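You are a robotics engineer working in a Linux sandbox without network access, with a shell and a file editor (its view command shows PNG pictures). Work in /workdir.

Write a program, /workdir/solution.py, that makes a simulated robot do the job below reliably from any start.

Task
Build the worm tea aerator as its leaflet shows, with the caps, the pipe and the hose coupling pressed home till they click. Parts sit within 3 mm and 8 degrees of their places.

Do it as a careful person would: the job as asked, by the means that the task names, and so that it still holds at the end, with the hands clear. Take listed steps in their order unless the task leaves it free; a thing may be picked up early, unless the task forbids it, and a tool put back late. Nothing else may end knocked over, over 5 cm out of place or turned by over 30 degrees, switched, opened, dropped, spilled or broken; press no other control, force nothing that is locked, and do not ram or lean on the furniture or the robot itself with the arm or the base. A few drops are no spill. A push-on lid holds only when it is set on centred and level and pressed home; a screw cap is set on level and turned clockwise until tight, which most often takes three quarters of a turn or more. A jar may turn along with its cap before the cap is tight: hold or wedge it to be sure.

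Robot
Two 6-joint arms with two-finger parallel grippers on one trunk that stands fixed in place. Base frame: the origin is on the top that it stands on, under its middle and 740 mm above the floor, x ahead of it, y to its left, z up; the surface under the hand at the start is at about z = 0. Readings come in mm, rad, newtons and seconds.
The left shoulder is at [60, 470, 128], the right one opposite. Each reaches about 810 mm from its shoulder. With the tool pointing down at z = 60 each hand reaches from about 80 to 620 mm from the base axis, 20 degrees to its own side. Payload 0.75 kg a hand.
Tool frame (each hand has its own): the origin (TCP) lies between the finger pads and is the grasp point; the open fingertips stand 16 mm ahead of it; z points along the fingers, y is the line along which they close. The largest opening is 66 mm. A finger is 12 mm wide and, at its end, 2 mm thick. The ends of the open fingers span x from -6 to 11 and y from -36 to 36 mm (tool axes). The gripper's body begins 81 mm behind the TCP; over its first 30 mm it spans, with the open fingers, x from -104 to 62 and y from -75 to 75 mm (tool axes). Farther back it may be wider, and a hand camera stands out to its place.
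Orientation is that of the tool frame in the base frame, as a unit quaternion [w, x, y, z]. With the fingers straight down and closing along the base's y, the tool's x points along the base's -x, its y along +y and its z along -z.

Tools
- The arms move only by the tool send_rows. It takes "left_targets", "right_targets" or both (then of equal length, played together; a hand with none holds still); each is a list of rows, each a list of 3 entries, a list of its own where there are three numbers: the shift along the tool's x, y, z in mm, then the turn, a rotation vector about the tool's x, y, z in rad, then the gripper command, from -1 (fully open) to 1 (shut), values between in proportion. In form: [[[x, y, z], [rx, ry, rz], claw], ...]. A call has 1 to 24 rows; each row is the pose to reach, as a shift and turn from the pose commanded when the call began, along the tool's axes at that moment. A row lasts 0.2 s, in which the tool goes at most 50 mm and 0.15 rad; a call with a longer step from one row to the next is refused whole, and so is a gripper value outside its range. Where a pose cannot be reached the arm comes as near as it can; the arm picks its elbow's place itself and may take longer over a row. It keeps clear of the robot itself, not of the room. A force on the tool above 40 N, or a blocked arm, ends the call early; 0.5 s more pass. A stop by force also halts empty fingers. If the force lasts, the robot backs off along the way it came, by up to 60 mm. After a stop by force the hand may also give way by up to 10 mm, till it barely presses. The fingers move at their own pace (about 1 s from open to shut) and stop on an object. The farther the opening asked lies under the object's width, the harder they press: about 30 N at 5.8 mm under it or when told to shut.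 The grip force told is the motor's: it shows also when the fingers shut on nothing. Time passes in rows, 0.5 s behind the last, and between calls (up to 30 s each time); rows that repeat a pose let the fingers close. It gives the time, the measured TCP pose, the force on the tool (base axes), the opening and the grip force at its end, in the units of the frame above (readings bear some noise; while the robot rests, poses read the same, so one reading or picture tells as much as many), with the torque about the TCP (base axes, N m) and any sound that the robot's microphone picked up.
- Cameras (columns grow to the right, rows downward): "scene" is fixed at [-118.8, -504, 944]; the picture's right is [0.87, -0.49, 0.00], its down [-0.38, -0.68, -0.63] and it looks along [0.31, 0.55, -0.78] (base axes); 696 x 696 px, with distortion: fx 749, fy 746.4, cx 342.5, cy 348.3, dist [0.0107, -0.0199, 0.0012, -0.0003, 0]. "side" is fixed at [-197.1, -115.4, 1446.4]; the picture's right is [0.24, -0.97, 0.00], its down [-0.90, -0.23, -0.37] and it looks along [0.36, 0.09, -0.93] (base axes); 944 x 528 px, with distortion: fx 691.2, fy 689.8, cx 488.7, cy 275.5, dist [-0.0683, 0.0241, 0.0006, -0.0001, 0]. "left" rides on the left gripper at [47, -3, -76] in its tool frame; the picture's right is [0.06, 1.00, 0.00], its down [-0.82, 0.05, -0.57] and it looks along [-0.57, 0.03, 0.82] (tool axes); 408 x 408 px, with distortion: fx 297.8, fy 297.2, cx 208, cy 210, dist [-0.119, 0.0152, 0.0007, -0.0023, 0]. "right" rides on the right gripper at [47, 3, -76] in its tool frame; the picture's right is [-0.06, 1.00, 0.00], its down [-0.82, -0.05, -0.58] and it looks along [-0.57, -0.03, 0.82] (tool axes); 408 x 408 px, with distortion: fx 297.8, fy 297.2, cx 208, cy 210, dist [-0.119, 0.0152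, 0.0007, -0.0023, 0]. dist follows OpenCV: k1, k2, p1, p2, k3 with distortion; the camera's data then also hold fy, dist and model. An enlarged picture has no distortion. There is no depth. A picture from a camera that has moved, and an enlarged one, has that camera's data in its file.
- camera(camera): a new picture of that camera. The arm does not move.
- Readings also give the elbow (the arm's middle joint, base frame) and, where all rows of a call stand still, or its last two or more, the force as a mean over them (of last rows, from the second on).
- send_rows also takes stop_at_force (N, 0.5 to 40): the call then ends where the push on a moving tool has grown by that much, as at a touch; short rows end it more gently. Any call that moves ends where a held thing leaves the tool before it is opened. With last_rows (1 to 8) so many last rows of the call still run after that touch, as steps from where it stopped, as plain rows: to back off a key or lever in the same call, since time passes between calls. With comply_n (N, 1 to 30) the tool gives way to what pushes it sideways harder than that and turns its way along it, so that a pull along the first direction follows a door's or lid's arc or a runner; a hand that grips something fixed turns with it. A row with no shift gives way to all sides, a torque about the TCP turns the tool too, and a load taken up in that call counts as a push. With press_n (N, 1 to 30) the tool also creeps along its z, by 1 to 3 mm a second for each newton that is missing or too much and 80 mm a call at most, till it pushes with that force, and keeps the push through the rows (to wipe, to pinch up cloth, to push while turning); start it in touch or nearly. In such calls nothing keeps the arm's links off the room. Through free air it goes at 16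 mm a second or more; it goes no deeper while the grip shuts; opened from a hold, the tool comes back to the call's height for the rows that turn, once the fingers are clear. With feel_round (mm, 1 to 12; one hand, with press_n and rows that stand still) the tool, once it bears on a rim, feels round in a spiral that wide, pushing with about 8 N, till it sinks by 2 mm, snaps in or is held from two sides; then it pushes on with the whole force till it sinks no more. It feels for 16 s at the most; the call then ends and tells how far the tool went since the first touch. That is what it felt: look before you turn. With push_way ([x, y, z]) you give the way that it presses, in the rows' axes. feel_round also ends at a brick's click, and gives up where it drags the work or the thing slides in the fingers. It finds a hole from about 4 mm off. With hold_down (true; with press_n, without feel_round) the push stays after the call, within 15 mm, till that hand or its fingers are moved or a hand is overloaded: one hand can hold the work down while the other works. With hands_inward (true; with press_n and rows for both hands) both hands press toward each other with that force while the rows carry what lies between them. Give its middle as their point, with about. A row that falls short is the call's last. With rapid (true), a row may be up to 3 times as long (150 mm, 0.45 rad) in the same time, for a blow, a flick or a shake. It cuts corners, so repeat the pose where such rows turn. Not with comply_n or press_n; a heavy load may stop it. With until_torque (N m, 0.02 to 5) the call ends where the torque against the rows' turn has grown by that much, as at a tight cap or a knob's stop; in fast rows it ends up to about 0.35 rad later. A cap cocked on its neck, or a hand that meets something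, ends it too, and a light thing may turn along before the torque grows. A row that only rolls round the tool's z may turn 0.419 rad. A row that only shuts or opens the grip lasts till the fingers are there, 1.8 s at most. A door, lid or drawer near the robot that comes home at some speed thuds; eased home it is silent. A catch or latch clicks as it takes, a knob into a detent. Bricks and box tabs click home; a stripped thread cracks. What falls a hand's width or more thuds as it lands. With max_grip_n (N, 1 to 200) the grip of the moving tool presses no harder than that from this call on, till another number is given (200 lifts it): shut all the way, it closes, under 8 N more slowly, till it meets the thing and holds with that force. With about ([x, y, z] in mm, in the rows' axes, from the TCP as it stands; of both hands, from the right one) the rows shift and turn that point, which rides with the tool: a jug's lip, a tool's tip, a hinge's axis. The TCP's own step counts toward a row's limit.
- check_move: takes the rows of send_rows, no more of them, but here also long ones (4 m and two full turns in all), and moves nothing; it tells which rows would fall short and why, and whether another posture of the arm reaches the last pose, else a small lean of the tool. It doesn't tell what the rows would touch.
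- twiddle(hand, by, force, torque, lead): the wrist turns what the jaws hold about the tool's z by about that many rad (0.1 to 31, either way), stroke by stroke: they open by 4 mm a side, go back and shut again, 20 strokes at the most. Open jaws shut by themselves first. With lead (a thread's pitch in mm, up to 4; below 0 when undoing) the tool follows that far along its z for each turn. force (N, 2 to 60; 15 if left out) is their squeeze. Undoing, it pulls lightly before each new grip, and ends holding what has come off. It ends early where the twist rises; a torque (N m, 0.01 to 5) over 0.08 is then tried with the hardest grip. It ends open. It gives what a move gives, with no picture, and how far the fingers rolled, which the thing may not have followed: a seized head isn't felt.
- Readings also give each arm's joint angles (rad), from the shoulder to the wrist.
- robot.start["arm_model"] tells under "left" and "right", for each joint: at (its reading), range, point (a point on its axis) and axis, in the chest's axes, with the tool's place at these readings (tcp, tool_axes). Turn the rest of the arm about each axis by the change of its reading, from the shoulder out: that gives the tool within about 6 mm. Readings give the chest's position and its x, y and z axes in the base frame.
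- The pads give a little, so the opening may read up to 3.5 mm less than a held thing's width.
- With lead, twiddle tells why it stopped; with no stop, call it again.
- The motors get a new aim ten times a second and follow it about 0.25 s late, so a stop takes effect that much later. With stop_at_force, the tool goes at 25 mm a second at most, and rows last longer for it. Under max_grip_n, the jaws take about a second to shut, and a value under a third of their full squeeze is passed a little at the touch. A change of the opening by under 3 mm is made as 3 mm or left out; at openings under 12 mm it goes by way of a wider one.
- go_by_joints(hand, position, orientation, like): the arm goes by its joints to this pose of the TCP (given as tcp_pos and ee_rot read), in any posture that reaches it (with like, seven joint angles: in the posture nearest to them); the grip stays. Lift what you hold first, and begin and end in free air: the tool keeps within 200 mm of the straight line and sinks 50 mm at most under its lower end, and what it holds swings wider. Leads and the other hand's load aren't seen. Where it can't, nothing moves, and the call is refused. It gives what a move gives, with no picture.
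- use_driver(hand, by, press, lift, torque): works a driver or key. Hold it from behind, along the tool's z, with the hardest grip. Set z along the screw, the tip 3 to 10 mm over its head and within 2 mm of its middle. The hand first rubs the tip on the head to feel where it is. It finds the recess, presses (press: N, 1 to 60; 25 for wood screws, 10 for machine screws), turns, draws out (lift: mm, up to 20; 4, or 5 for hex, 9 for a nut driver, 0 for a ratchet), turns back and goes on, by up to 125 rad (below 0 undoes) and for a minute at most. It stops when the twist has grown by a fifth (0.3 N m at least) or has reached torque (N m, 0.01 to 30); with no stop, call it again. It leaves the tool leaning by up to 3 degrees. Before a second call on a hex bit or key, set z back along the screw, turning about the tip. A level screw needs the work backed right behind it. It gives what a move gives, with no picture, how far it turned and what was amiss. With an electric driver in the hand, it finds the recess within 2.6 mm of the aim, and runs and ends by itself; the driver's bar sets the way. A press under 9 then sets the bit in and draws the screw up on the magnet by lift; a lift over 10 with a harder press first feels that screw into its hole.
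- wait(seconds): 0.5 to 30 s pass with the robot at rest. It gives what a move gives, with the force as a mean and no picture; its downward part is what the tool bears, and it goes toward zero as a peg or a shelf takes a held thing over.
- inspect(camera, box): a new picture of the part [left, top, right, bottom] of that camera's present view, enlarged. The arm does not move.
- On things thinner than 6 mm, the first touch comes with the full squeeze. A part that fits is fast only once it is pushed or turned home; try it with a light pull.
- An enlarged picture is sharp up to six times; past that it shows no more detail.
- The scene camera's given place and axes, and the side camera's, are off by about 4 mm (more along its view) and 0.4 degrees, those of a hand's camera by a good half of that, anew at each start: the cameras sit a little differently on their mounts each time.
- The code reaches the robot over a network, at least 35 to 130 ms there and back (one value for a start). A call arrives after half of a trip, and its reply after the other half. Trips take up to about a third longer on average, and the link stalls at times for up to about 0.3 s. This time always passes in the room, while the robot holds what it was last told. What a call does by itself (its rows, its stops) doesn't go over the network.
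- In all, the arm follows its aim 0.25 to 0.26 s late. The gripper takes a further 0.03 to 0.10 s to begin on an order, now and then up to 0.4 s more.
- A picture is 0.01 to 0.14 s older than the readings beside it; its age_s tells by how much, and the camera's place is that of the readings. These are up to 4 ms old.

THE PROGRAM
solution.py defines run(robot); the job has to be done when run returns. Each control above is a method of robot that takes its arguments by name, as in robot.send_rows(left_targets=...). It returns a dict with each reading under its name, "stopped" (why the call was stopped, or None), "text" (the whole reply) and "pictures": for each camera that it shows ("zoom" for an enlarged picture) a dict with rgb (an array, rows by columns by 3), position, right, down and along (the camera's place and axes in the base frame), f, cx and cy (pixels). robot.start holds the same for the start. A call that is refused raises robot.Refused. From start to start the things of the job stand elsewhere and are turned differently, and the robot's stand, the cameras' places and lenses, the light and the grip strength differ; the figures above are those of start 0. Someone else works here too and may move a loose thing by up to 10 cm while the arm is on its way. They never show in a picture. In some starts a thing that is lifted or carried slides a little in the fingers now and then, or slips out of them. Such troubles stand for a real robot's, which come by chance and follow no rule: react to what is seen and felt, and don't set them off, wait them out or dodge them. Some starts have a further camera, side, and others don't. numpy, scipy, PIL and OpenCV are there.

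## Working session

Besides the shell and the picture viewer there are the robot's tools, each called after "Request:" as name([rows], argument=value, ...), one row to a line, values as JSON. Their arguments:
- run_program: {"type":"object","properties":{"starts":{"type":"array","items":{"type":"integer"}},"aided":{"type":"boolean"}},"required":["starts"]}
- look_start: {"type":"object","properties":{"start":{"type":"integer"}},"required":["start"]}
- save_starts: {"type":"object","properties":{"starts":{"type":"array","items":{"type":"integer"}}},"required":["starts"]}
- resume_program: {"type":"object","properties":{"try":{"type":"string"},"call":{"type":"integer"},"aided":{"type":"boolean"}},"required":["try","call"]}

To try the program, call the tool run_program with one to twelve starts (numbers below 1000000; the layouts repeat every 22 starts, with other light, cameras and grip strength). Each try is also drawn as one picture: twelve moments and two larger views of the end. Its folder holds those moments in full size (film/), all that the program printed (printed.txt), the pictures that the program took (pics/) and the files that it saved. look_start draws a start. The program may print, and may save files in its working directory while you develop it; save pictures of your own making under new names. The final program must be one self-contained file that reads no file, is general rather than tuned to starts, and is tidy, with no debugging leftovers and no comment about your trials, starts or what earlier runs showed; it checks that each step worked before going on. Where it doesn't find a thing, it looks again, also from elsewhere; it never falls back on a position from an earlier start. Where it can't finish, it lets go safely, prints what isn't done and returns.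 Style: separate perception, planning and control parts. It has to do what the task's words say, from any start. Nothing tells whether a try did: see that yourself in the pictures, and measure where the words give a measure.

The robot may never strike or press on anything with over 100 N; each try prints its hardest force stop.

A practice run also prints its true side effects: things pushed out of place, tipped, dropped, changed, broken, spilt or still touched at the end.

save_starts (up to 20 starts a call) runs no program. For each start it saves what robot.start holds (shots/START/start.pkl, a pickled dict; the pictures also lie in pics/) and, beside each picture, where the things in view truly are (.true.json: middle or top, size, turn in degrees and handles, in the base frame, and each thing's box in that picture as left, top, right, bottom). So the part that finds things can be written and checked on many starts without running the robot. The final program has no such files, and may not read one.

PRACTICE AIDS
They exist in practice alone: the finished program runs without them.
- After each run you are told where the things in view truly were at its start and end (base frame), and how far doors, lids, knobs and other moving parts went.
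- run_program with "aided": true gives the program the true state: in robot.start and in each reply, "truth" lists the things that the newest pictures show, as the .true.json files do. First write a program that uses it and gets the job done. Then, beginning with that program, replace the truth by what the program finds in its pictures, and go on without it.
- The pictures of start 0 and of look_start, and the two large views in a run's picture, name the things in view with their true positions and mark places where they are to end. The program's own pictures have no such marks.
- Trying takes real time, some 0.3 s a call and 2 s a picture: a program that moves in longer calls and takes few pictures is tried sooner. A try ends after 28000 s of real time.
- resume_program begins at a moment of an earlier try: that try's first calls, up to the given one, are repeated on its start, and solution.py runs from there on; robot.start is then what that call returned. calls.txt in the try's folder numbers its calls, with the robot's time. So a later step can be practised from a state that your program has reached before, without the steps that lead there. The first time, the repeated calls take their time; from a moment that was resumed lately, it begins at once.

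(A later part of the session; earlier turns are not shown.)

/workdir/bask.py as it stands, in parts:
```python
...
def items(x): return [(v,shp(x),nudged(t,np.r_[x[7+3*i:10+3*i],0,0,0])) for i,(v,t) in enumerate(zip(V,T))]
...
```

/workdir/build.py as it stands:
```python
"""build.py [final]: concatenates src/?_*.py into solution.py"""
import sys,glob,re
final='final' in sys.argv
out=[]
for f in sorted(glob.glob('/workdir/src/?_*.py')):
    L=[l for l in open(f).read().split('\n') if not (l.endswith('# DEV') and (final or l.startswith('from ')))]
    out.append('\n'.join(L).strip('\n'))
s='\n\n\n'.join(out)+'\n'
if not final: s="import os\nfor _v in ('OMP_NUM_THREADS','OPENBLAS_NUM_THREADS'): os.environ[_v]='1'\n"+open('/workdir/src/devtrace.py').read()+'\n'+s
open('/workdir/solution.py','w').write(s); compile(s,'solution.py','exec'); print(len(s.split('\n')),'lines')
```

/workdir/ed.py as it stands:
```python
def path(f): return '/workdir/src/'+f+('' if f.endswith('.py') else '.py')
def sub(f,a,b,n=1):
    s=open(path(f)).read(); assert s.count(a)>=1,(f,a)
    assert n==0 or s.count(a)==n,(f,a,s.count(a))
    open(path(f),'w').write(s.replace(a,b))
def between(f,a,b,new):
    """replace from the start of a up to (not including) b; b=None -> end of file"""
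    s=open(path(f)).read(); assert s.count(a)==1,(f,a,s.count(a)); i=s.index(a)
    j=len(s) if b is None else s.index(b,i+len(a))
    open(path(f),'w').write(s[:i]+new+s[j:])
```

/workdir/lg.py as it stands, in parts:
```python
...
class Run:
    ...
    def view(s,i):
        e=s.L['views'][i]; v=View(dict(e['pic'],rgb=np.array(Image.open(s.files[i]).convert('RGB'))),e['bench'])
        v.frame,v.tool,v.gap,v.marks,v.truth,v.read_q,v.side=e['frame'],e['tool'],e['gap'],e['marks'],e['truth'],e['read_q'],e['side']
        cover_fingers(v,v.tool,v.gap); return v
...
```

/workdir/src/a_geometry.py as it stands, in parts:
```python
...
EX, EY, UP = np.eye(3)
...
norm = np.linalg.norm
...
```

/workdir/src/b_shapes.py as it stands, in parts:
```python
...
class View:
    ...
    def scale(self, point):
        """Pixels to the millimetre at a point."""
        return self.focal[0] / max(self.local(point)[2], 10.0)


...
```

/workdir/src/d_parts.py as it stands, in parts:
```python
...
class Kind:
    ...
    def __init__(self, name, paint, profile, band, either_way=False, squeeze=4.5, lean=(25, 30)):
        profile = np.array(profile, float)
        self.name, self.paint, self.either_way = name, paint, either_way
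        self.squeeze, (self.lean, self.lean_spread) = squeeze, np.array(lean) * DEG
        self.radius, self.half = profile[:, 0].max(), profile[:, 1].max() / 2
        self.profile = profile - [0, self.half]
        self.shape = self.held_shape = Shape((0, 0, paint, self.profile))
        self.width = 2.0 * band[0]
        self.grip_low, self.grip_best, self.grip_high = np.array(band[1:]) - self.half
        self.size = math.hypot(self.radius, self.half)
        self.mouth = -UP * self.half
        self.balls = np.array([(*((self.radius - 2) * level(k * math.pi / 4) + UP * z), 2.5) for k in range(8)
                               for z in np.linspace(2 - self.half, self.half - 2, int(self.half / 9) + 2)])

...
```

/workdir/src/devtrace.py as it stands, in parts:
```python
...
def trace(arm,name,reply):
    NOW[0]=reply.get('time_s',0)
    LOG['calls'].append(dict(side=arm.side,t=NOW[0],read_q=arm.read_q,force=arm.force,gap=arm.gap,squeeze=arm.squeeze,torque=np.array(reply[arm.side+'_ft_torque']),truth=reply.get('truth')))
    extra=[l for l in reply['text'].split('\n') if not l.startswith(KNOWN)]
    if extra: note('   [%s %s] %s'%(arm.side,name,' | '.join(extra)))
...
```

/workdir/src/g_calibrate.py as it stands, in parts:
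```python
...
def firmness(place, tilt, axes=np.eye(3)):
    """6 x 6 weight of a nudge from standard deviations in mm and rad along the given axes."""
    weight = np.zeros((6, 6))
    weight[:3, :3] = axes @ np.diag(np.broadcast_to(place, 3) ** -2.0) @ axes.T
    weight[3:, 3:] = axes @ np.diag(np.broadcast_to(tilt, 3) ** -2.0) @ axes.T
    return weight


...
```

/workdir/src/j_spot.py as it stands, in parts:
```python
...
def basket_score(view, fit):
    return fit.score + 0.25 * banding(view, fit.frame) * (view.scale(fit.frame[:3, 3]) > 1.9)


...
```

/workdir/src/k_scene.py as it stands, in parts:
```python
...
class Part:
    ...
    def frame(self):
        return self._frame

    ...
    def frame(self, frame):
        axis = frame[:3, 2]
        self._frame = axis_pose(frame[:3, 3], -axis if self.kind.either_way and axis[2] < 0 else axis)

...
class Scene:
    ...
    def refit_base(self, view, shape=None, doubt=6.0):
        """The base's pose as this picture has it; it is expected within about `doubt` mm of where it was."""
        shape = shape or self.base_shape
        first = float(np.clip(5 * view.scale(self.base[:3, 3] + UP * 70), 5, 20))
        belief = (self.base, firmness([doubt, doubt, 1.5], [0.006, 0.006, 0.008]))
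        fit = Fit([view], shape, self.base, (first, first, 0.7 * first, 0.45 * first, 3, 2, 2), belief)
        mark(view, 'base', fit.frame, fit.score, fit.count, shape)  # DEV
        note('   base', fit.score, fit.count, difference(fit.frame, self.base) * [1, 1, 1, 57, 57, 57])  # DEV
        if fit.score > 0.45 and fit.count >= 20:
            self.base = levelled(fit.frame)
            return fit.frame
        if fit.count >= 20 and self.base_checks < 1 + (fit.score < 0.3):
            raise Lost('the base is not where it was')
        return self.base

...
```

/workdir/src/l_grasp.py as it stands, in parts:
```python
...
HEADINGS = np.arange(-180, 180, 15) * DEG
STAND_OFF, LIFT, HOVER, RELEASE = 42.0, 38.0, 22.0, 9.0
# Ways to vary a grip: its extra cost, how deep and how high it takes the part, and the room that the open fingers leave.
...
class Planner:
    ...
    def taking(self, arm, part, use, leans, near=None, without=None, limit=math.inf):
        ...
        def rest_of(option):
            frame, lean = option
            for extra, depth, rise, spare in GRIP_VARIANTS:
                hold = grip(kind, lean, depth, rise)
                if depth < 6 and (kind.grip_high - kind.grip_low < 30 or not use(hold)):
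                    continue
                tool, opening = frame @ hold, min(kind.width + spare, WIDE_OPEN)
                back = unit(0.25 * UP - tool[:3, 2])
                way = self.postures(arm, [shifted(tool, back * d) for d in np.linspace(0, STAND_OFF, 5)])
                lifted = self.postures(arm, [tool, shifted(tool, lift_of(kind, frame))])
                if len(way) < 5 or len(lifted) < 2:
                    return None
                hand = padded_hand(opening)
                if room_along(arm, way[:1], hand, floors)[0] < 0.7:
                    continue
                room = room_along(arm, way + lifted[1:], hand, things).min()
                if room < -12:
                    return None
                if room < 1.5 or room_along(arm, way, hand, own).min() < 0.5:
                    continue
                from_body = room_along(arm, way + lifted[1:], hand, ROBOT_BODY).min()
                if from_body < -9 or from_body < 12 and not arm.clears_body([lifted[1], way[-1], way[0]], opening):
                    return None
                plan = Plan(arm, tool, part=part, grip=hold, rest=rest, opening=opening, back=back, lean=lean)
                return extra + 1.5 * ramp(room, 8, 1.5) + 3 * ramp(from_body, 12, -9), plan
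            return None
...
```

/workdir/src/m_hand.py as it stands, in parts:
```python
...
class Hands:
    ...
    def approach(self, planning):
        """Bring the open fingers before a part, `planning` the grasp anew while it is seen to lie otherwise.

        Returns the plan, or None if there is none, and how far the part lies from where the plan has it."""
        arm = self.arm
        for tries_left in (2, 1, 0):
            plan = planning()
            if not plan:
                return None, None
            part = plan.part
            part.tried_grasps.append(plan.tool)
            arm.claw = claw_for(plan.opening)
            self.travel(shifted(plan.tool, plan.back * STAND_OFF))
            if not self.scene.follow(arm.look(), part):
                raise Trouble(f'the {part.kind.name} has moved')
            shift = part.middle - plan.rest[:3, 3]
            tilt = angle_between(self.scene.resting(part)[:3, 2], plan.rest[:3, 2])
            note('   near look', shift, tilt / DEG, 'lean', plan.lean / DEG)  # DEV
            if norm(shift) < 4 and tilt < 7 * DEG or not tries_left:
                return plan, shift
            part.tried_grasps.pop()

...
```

View /workdir/tmp/m.png

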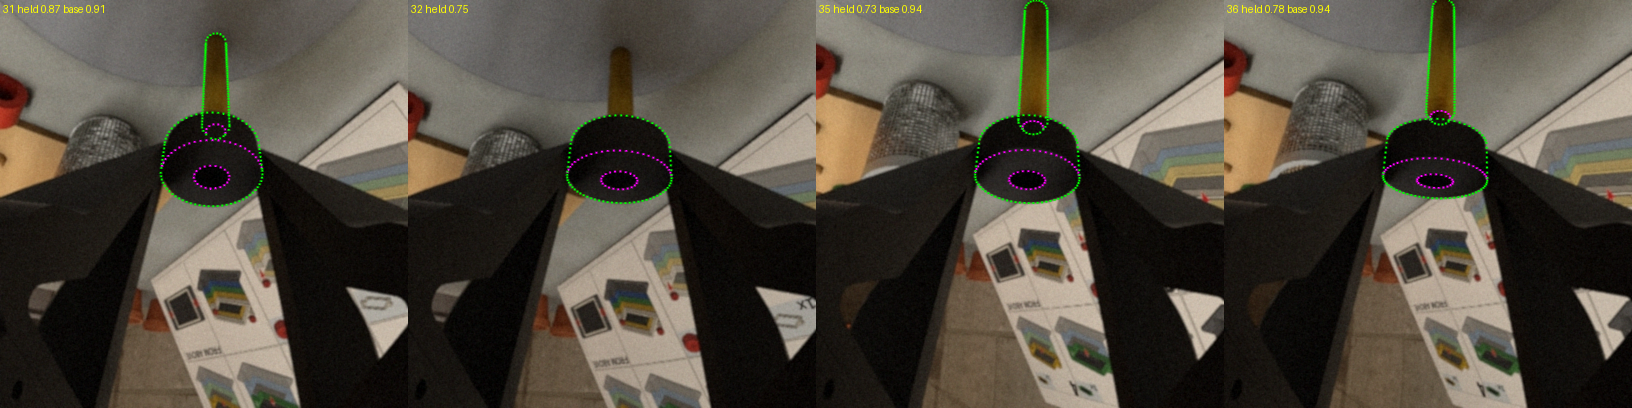

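```bash
cd /workdir; cat > tmp/k7.py <<'E'
import glob,re,numpy as np
rows={}
num=lambda s:[float(x) for x in re.findall(r'-?\d+\.?\d*',s)]
for f in sorted(glob.glob('runs/01[69]_*/trace.txt')+glob.glob('runs/02*_*/trace.txt')):
    L=open(f).read().split('\n'); kind=None; n=0
    for i,l in enumerate(L):
        w=l.split()
        if len(w)>4 and w[3]=='take': kind=w[4]; n=0
        if len(w)>4 and w[3]=='done': built=1
        if len(w)>4 and w[3]=='base' and '[' in l: cnt=int(w[5]); dz=num(l.split('[')[1])[2]
        if len(w)>4 and w[3]=='sunk':
            v=num(l.split('sunk')[1]); s=np.array(v[6:8]); s/=np.linalg.norm(s); n+=1
            if 'held' in L[i+1] and 'seen' in L[i+2]:
                h=num(L[i+1].split('[')[1]); o=num(L[i+2].split('seen')[1])
            else: h=[0]*6; o=v[:3]
            if n==1: rows.setdefault(kind,[]).append((f[5:16],np.dot(o[:2],s),o[0]*s[1]-o[1]*s[0],o[2],h[4],h[2],np.dot(v[3:5],s),cnt,dz))
for k,r in rows.items():
    a=np.array([x[1:] for x in r]); print(k,len(a),'along,side,z,pitch,dz,force_along,count,basedz',a.mean(0).round(2),a.std(0).round(2))
for k in ('gasket','stone'):
  for x in rows[k]:
    if abs(x[4])>3.5 or x[3]>-4.5: print(k,x[0],np.round(x[1:],1))
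E
python3 tmp/k7.py
```

```text
gasket 100 along,side,z,pitch,dz,force_along,count,basedz [-1.600e-01 -6.000e-02 -6.660e+00  8.500e-01 -7.000e-01  5.500e-01
  1.873e+02  9.000e-02] [ 1.2   0.33  1.33  1.82  0.87  5.58 69.54  0.65]
stone 96 along,side,z,pitch,dz,force_along,count,basedz [-3.0000e-02 -7.0000e-02 -7.6600e+00  2.5000e-01 -3.0000e-02  1.2200e+00
  2.6326e+02  3.7000e-01] [7.1000e-01 3.7000e-01 1.7200e+00 7.5000e-01 7.0000e-02 5.3100e+00
 1.0479e+02 5.3000e-01]
cap 96 along,side,z,pitch,dz,force_along,count,basedz [ 9.0000e-02  2.0000e-02 -7.6500e+00  0.0000e+00  0.0000e+00  1.0100e+00
  3.2181e+02  5.0000e-01] [ 0.46  0.32  1.1   0.    0.    4.85 77.71  0.51]
pipe 28 along,side,z,pitch,dz,force_along,count,basedz [ 0.0000e+00  2.9000e-01 -7.4600e+00  0.0000e+00  0.0000e+00  1.4800e+00
  3.2957e+02  4.8000e-01] [  0.6    0.34   1.19   0.     0.     6.46 109.55   0.74]
collar 27 along,side,z,pitch,dz,force_along,count,basedz [ 6.0000e-02  1.2000e-01 -7.6200e+00 -1.0000e-02 -2.0000e-02  3.3000e+00
  1.7748e+02  4.7000e-01] [4.700e-01 4.500e-01 7.900e-01 3.000e-02 4.000e-02 4.640e+00 6.218e+01
 7.500e-01]
basket 26 along,side,z,pitch,dz,force_along,count,basedz [ 4.00e-02  1.70e-01 -7.90e+00  9.00e-02  1.00e-02  3.47e+00  1.07e+02
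  4.20e-01] [ 0.62  0.42  0.98  0.65  0.28  5.01 57.17  0.66]
lid 26 along,side,z,pitch,dz,force_along,count,basedz [ 1.0000e-01  8.0000e-02 -7.3600e+00 -1.0000e-02 -0.0000e+00  3.9100e+00
  1.1323e+02  4.6000e-01] [3.200e-01 4.500e-01 1.160e+00 5.000e-02 3.000e-02 4.790e+00 7.686e+01
 4.400e-01]
coupling 29 along,side,z,pitch,dz,force_along,count,basedz [ 8.0000e-01  1.0000e-01 -3.7200e+00  0.0000e+00  0.0000e+00  6.0000e-01
  1.7428e+02 -6.2000e-01] [ 0.4   0.36  1.52  0.    0.    2.98 11.08  1.75]
gasket 016_start26 [ 1.20e+00 -1.00e-01 -4.30e+00  0.00e+00  0.00e+00  2.00e+00  1.17e+02
 -1.40e+00]
gasket 016_start27 [ 3.00e-01 -1.00e-01 -3.90e+00  0.00e+00  0.00e+00  1.60e+00  2.96e+02
  7.00e-01]
gasket 016_start29 [ -0.   -0.   -4.3   0.    0.  -14.9 138.    0.5]
gasket 016_start31 [ 8.00e-01 -2.00e-01 -2.80e+00  0.00e+00  0.00e+00  2.50e+00  3.18e+02
 -1.00e-01]
gasket 016_start31 [-2.0e-01 -7.0e-01 -3.2e+00  0.0e+00  0.0e+00 -7.6e+00  1.8e+02  1.0e-01]
gasket 019_start37 [-1.60e+00 -3.00e-01 -6.90e+00  5.70e+00 -1.00e+00 -6.00e-01  2.53e+02
 -1.00e-01]
gasket 019_start40 [ -1.2   0.5  -5.8   4.2  -2.    7.5 147.    0.6]
gasket 019_start53 [ -0.3   0.3  -5.7   4.6  -0.4   3.9 202.   -0.3]
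gasket 019_start57 [  1.3   0.2  -2.8   0.    0.   -5.7 124.   -0.5]
gasket 019_start57 [ 1.2e+00 -1.0e-01 -2.6e+00  0.0e+00  0.0e+00 -1.0e-01  3.0e+02  3.0e-01]
gasket 020_start25 [-2.7 -0.6 -5.5  8.5 -2.6 -1.5 91.  -0.6]
gasket 020_start25 [-1.30e+00 -3.00e-01 -8.60e+00  4.40e+00 -1.60e+00 -5.80e+00  2.47e+02
  2.00e-01]
gasket 020_start32 [-2.6 -0.5 -3.5  9.8 -3.2 -2.  93.  -1.1]
stone 016_start29 [ 1.30e+00  1.00e-01 -2.40e+00  0.00e+00  0.00e+00  6.10e+00  1.34e+02
 -7.00e-01]
stone 016_start33 [ 2.5 -0.5 -1.   0.   0.   5.6 58.   0.1]
stone 016_start34 [-1.7  0.3 -8.4  4.  -0.   9.8 66.   0. ]
stone 019_start37 [ 1.30e+00  1.00e+00 -4.50e+00  0.00e+00  0.00e+00 -6.00e-01  3.87e+02
  3.00e-01]
stone 019_start41 [  1.3   0.   -3.8   0.    0.    0.7 151.    0.4]
stone 020_start30 [ 2.10e+00 -3.00e-01 -7.00e-01  0.00e+00  0.00e+00 -9.00e-01  3.78e+02
  1.20e+00]
```

```bash
cd /workdir; cat > tmp/e3.py <<'E'
from ed import *
sub('k_scene',"firmness([doubt, doubt, 1.5], [0.006","firmness([doubt, doubt, 0.9], [0.006")
sub('d_parts',"        self.mouth = -UP * self.half\n","""        self.mouth = -UP * self.half
        self.stand_off = max(42.0, self.half - self.grip_best + 10)         # from where the fingers begin to straddle it
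""")
sub('l_grasp',"STAND_OFF, LIFT, HOVER, RELEASE = 42.0, 38.0, 22.0, 9.0","LIFT, HOVER, RELEASE = 38.0, 22.0, 9.0")
sub('l_grasp',"np.linspace(0, STAND_OFF, 5)","np.linspace(0, kind.stand_off, 5)")
sub('m_hand',"plan.back * STAND_OFF","plan.back * part.kind.stand_off",2)
sub('j_spot'," * (view.scale(fit.frame[:3, 3]) > 1.9)","")
E
PYTHONPATH=. python3 tmp/e3.py; grep -n STAND_OFF src/*.py; python3 build.py; (timeout 500 python3 tmp/k5.py 0 basket down 3; timeout 200 python3 tmp/k5.py 14 basket lie 4) > tmp/o0.txt 2>&1 & (timeout 250 python3 tmp/k5.py 1 coupling down 4; timeout 250 python3 tmp/k5.py 8 coupling lie 6) > tmp/o1.txt 2>&1; wait; cat tmp/o0.txt tmp/o1.txt
```

```text
2921 lines
0 [ 393. -105.   49.] dbase 180 stage l l-134 ->(119,180) a90 | direct l l38 2s
0 [ 329. -246.   49.] dbase 307 stage r l136 ->(320,-420) a90 | direct r l38 1s
0 [ 316. -108.   49.] dbase 169 stage l l-134 ->(119,180) a90 | direct l l38 2s
14 [ 373. -258.   37.] dbase 321 direct r l38 0s
14 [ 433. -165.   37.] dbase 234 stage r l90 ->(180,-120) a90 | direct r l38 1s
14 [ 405. -224.   37.] dbase 288 direct r l52 0s
14 [ 459. -182.   37.] dbase 257 direct r l45 0s
1 [ 384. -125.   22.] dbase 134 stage r l-128 ->(180,-140) a90 | direct r l45 2s
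1 [ 357. -249.   30.] dbase 257 stage r l136 ->(180,-140) a90 | direct r l45 1s
1 [ 316. -146.   30.] dbase 164 stage l l-128 ->(180,140) a90 | direct l l45 2s
1 [ 322. -225.   30.] dbase 238 stage r l136 ->(180,-140) a90 | direct r l45 2s
8 [ 236. -137.   13.] dbase 130 direct r l45 0s
8 [ 246. -454.   13.] dbase 421 direct r l45 0s
8 [ 151. -265.   13.] dbase 283 direct r l45 0s
8 [ 282. -260.   22.] dbase 225 direct r l59 0s
8 [ 236. -244.   22.] dbase 222 direct r l52 0s
8 [ 272. -246.   22.] dbase 213 direct r l45 0s
```

```bash
cd /workdir; cat src/a_geometry.py src/e_gripper.py | head -300; cat build.py
```

```text
import contextlib
import copy
import itertools
import math
import re

import cv2
import numpy as np
from scipy.spatial.transform import Rotation

# ======================================================================================
# Geometry: millimetres and radians; a pose is a 4 x 4 matrix
# ======================================================================================

EX, EY, UP = np.eye(3)
IDENTITY = np.eye(4)
DEG = math.pi / 180
norm = np.linalg.norm


def unit(v):
    v = np.asarray(v, float)
    return v / np.maximum(norm(v, axis=-1, keepdims=True), 1e-12)


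def turn(vector):
    """Rotation matrix of a rotation vector."""
    return cv2.Rodrigues(np.asarray(vector, float))[0]


def turn_x(angle):
    c, s = math.cos(angle), math.sin(angle)
    return np.array([[1, 0, 0], [0, c, -s], [0, s, c]])


def turn_y(angle):
    c, s = math.cos(angle), math.sin(angle)
    return np.array([[c, 0, s], [0, 1, 0], [-s, 0, c]])


def turn_z(angle):
    c, s = math.cos(angle), math.sin(angle)
    return np.array([[c, -s, 0], [s, c, 0], [0, 0, 1]])


def turn_vector(matrix):
    return Rotation.from_matrix(matrix[:3, :3]).as_rotvec()


def pose(rotation=None, place=(0, 0, 0)):
    result = IDENTITY.copy()
    if rotation is not None:
        result[:3, :3] = rotation
    result[:3, 3] = place
    return result


def inverse(frame):
    return pose(frame[:3, :3].T, -frame[:3, :3].T @ frame[:3, 3])


def carry(frame, points):
    return np.asarray(points, float) @ frame[:3, :3].T + frame[:3, 3]


def shifted(frame, shift):
    return pose(frame[:3, :3], frame[:3, 3] + shift)


def nudged(frame, step):
    """The frame shifted by step[:3] and turned about its origin by step[3:], in outer axes."""
    return pose(turn(step[3:]) @ frame[:3, :3], frame[:3, 3] + step[:3])


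def difference(frame, start):
    """The step that nudges start into frame."""
    return np.r_[frame[:3, 3] - start[:3, 3], turn_vector(frame[:3, :3] @ start[:3, :3].T)]


def swing(a, b):
    """Shortest rotation that takes the direction a to the direction b."""
    axis = np.cross(a, b)
    if norm(axis) < 1e-9:
        axis = np.cross(a, EX if abs(a[0]) < 0.9 else EY)
    return turn(unit(axis) * angle_between(a, b))


def angle_between(a, b):
    return math.atan2(norm(np.cross(a, b)), np.dot(a, b))


def axis_pose(place, axis=UP):
    return pose(swing(UP, unit(axis)), place)


def framed(place, axis, toward):
    """Pose with z along the axis and x as near to `toward` as may be."""
    side = unit(np.cross(axis, toward))
    return pose(np.c_[np.cross(side, axis), side, axis], place)


def level(heading):
    return np.array([math.cos(heading), math.sin(heading), 0.0])


def wrap(angle):
    return (angle + math.pi) % (2 * math.pi) - math.pi


def tool_axes(heading, lean):
    """Tool pointing down, then leaning its fingers out along the heading (camera side low)."""
    return turn_z(heading) @ turn_y(math.pi - lean)


TOOL_IN_HAND = turn_y(math.pi / 2)


class Kinematics:
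    """One arm: waist, shoulder, elbow and a three-axis wrist. Angles have the same sense for both arms."""

    def __init__(self, model, chest):
        used = [0, 1, 3, 4, 5, 6]
        point, axis = np.array(model['point']), np.array(model['axis'])
        tcp, at = np.array(model['tcp']), np.array(model['at'])
        self.sense = np.ones(6)
        self.sense[0] = np.sign(axis[0][2])
        self.sense[3] = np.sign(axis[4] @ (point[5] - point[3]))
        self.sense[5] = np.sign(axis[6] @ (tcp - point[5]))
        self.limits = np.sort(np.array(model['range'])[used] * self.sense[:, None], axis=1)
        self.shoulder = point[1] + chest
        upper = point[3] - point[1]
        self.upper, self.fore, self.hand = norm(upper), norm(point[5] - point[3]), norm(tcp - point[5])
        self.bend = math.atan2(upper @ level(at[0] * self.sense[0]), upper[2]) - at[1]
        self.used = used

    def from_readings(self, angles):
        return np.array(angles)[self.used] * self.sense

    def chain(self, q):
        """Tool pose, and a point and the axis of each joint."""
        waist, lift = turn_z(q[0]), q[1] + self.bend
        side = waist[:, 1]
        elbow = self.shoulder + waist @ (math.sin(lift) * self.upper, 0, math.cos(lift) * self.upper)
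        fore = waist @ turn_y(q[1] + q[2] - math.pi / 2)
        wrist = elbow + fore[:, 0] * self.fore
        hand = fore @ turn_x(q[3]) @ turn_y(q[4])
        tool = pose(hand @ turn_x(q[5]) @ TOOL_IN_HAND, wrist + hand[:, 0] * self.hand)
        points = np.array([self.shoulder, self.shoulder, elbow, wrist, wrist, wrist])
        return tool, points, np.array([UP, side, side, fore[:, 0], hand[:, 1], hand[:, 0]])

    def tool(self, q):
        return self.chain(q)[0]

    def shoulder_and_elbow(self, reach):
        """Elbow-up angles that put the wrist at `reach` from the shoulder."""
        span = norm(reach)
        inner = math.acos((self.upper ** 2 + self.fore ** 2 - span ** 2) / (2 * self.upper * self.fore))
        lift = math.acos((self.upper ** 2 + span ** 2 - self.fore ** 2) / (2 * self.upper * span))
        return math.acos(reach[2] / span) - lift - self.bend, math.pi - inner + self.bend

    def posture(self, tool, margin=0.06, spare=8.0, bent=0.25):
        """Joint angles for a tool pose, clear of the joints' ends, full stretch and a straight wrist; or None."""
        reach = tool[:3, 3] - tool[:3, 2] * self.hand - self.shoulder
        if not 60 < norm(reach) < self.upper + self.fore - spare:
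            return None
        waist = math.atan2(reach[1], reach[0])
        shoulder, elbow = self.shoulder_and_elbow(reach)
        m = turn_y(math.pi / 2 - shoulder - elbow) @ turn_z(-waist) @ tool[:3, :3] @ TOOL_IN_HAND.T
        pitch = math.acos(min(1.0, max(-1.0, m[0, 0])))
        q = np.array([waist, shoulder, elbow, math.atan2(m[1, 0], -m[2, 0]), pitch, math.atan2(m[0, 1], m[0, 2])])
        return q if pitch > bent and self.spare(q) > margin else None

    def spare(self, q):
        """How far the joints are from their ends."""
        return min((q - self.limits[:, 0]).min(), (self.limits[:, 1] - q).min())

    def raised(self, q, height):
        """The posture with the wrist higher up; the tool keeps its axes as far as the joints allow."""
        tool, points, _ = self.chain(q)
        reach = points[3] + UP * height - self.shoulder
        reach *= min(1.0, (self.upper + self.fore - 15) / norm(reach))
        same = self.posture(shifted(tool, self.shoulder + reach - points[3]))
        if same is not None and np.abs(same - q)[3:].max() < 1.0:
            return same
        return np.r_[q[0], self.shoulder_and_elbow(reach), q[3:]]
from d_parts import *  # DEV

WIDE_OPEN = 66.0


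class FingerEdges:
    """The fingers' outline as their camera sees it, in the tool frame; fits like a Shape."""
    paints = ['black']
    lines = (((6, 0, 15.5), (-1.7, 0, 15.6), (0, -1, 0), 6),
             ((-2.5, 0.2, 13.5), (-20, 5.1, -35), (0, -1, 0), 40),
             ((8.4, 3.0, 14), (15.25, 17.5, -20), (0.8, 0.4, 0.4), 25))

    def __init__(self, gap):
        found = []
        for start, end, normal, count in self.lines:
            points = np.linspace(start, end, count + 2)[1:-1] + EY * gap / 2
            half = np.c_[points, np.tile(np.r_[unit(np.subtract(end, start)), normal], (count, 1))]
            found += [half, half * np.tile([1, -1, 1], 3)]
        self.found = np.concatenate(found)

    def edges(self, eye, spacing):
        count = len(self.found)
        return self.found[:, :3], self.found[:, 3:6], self.found[:, 6:], np.ones(count, bool), np.zeros(count, int)


def cover_fingers(view, tool, gap):
    """Mark the pixels that the camera's own fingers hide."""
    blade = [(6, 0, 15.7), (-1.7, 0, 15.7), (8, 2.2, 16), (-1.7, 2.2, 16), (-26, 6.8, -52), (21, 29, -45), (25, 3, -47)]
    knuckle = [(x, t, z) for x, z in ((10, -47), (26, -46), (32, -54), (32, -64), (0, -70)) for t in (2.5, 30)]
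    mask = np.zeros((view.height, view.width), np.uint8)
    for piece, side in itertools.product((blade, knuckle), (1, -1)):
        corners = carry(tool, (np.array(piece) + EY * gap / 2) * [1, side, 1])
        local = view.local(corners)
        hull = corners[cv2.convexHull((local[:, :2] / local[:, 2:]).astype(np.float32), returnPoints=False)[:, 0]]
        border = np.concatenate([np.linspace(a, b, 12) for a, b in zip(hull, np.roll(hull, -1, 0))])
        cv2.fillPoly(mask, [view.pixels(border).round().astype(np.int32)], 1)
    margin = 2 * int(1.5 + 0.35 * view.scale(tool[:3, 3])) + 1
    view.covered = cv2.dilate(mask, np.ones((margin, margin), np.uint8)).astype(np.float32)


def finger_balls():
    """Balls (x, y, z, radius) that fill one finger, y counted from its inner face."""
    balls = []
    for z in (15, 12.5, 9.5, 6, 2, -3, -9, -16, -24, -33, -43, -55, -68):
        back = 16 - z
        radius = min(1.1 + 0.17 * back, 13)
        low, high = max(-2.7 - 0.36 * back, -27) + radius, min(6.8 + 0.33 * back, 32) - radius
        balls += [(x, radius + 0.05 * back, z, radius) for x in np.linspace(low, high, 4)]
    return np.array(balls)


FINGER_BALLS = finger_balls()
BODY_BALLS = np.array(
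    [(x, y, -95, 15) for x in (-12, 12) for y in np.linspace(-62, 62, 8)]                   # rail
    + [(53, 0, -84, 13), (35, 0, -92, 10)]                                                  # camera in use
    + [(x, y, z, 15) for x, z in ((-92, -107), (-72, -115), (-94, -118), (-50, -122)) for y in (-10, 10)]
    + [(0, 0, z, 37) for z in (-130, -160, -195)], float)


def hand_balls(gap):
    finger = FINGER_BALLS + [0, gap / 2, 0, 0]
    return np.r_[finger, finger * [1, -1, 1, 1], BODY_BALLS]


class Block:
    """An obstacle: a box, or with two half sizes a cylinder along the frame's z; `margin` is kept from it."""

    def __init__(self, frame, half, margin=0.0):
        self.back, self.half, self.margin = inverse(frame), np.array(half, float), margin
        self.middle, self.size = frame[:3, 3], norm(half) + margin

    def distance(self, points):
        local = np.abs(carry(self.back, points))
        if len(self.half) == 2:
            local = np.stack([np.hypot(local[..., 0], local[..., 1]), local[..., 2]], -1)
        beyond = local - self.half
        return norm(np.maximum(beyond, 0), axis=-1) + np.minimum(beyond.max(-1), 0) - self.margin


def column(x, y, radius, top, margin=0.0, foot=0.0):
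    return Block(pose(None, (x, y, (foot + top) / 2)), (radius, (top - foot) / 2), margin)


def clearance(points, radii, blocks, enough=25.0):
    """Least room around each set of balls (the last axis but one), counted up to `enough`."""
    radii = np.broadcast_to(radii, points.shape[:-1])
    least = np.full(radii.shape, enough)
    low, high = points.reshape(-1, 3).min(0), points.reshape(-1, 3).max(0)
    middles, sizes = np.array([block.middle for block in blocks]), np.array([block.size for block in blocks])
    within = norm(np.clip(middles, low, high) - middles, axis=1) < sizes + radii.max() + enough
    for block in itertools.compress(blocks, within):
        near = ((points - block.middle) ** 2).sum(-1) < (block.size + radii + enough) ** 2
        if near.any():
            least[near] = np.minimum(least[near], block.distance(points[near]) - radii[near])
    return least.min(-1)


def placed(frames, balls):
    """Centres of the balls for each of several frames."""
    frames = np.asarray(frames)
    return balls[:, :3] @ frames[:, :3, :3].transpose(0, 2, 1) + frames[:, None, :3, 3]
"""build.py [final]: concatenates src/?_*.py into solution.py"""
import sys,glob,re
final='final' in sys.argv
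out=[]
for f in sorted(glob.glob('/workdir/src/?_*.py')):
    L=[l for l in open(f).read().split('\n') if not (l.endswith('# DEV') and (final or l.startswith('from ')))]
    out.append('\n'.join(L).strip('\n'))
s='\n\n\n'.join(out)+'\n'
if not final: s="import os\nfor _v in ('OMP_NUM_THREADS','OPENBLAS_NUM_THREADS'): os.environ[_v]='1'\n"+open('/workdir/src/devtrace.py').read()+'\n'+s
open('/workdir/solution.py','w').write(s); compile(s,'solution.py','exec'); print(len(s.split('\n')),'lines')
```

```bash
cd /workdir && wc -l src/*.py && cat build.py && cat tmp/dev.json
```

```text
   185 src/a_geometry.py
   223 src/b_shapes.py
   168 src/c_fit.py
    93 src/d_parts.py
    62 src/devtrace.py
   101 src/e_gripper.py
   300 src/f_arm.py
    98 src/g_calibrate.py
    75 src/h_route.py
   170 src/i_furniture.py
   201 src/j_spot.py
   309 src/k_scene.py
   328 src/l_grasp.py
   310 src/m_hand.py
   297 src/n_job.py
  2920 total
"""build.py [final]: concatenates src/?_*.py into solution.py"""
import sys,glob,re
final='final' in sys.argv
out=[]
for f in sorted(glob.glob('/workdir/src/?_*.py')):
    L=[l for l in open(f).read().split('\n') if not (l.endswith('# DEV') and (final or l.startswith('from ')))]
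    out.append('\n'.join(L).strip('\n'))
s='\n\n\n'.join(out)+'\n'
if not final: s="import os\nfor _v in ('OMP_NUM_THREADS','OPENBLAS_NUM_THREADS'): os.environ[_v]='1'\n"+open('/workdir/src/devtrace.py').read()+'\n'+s
open('/workdir/solution.py','w').write(s); compile(s,'solution.py','exec'); print(len(s.split('\n')),'lines')
{"14":{"steps":[3,4,5,6,7],"faults":[["drop","pipe",0,0.3],["weak","coupling",0]]},
 "35":{"steps":[3,4,5,6,7],"faults":[["drop","basket",0,0.4],["drop","coupling",0,0.5]]},
 "4":{"steps":[3,4,5,6,7],"faults":[["drop","pipe",0,0.7],["drop","coupling",0,0.6],["drop","lid",0,0.9]]},
 "26":{"steps":[3,4,5,6,7],"faults":[["drop","pipe",0,0.55],["drop","basket",0,0.6],["drop","lid",0,0.3]]},
 "28":{"steps":[0,1,2],"faults":[["drop","gasket",1,0.8],["drop","stone",1,0.75],["drop","stone",3,0.4],["drop","cap",0,0.85],["drop","cap",2,0.5]]}}
```

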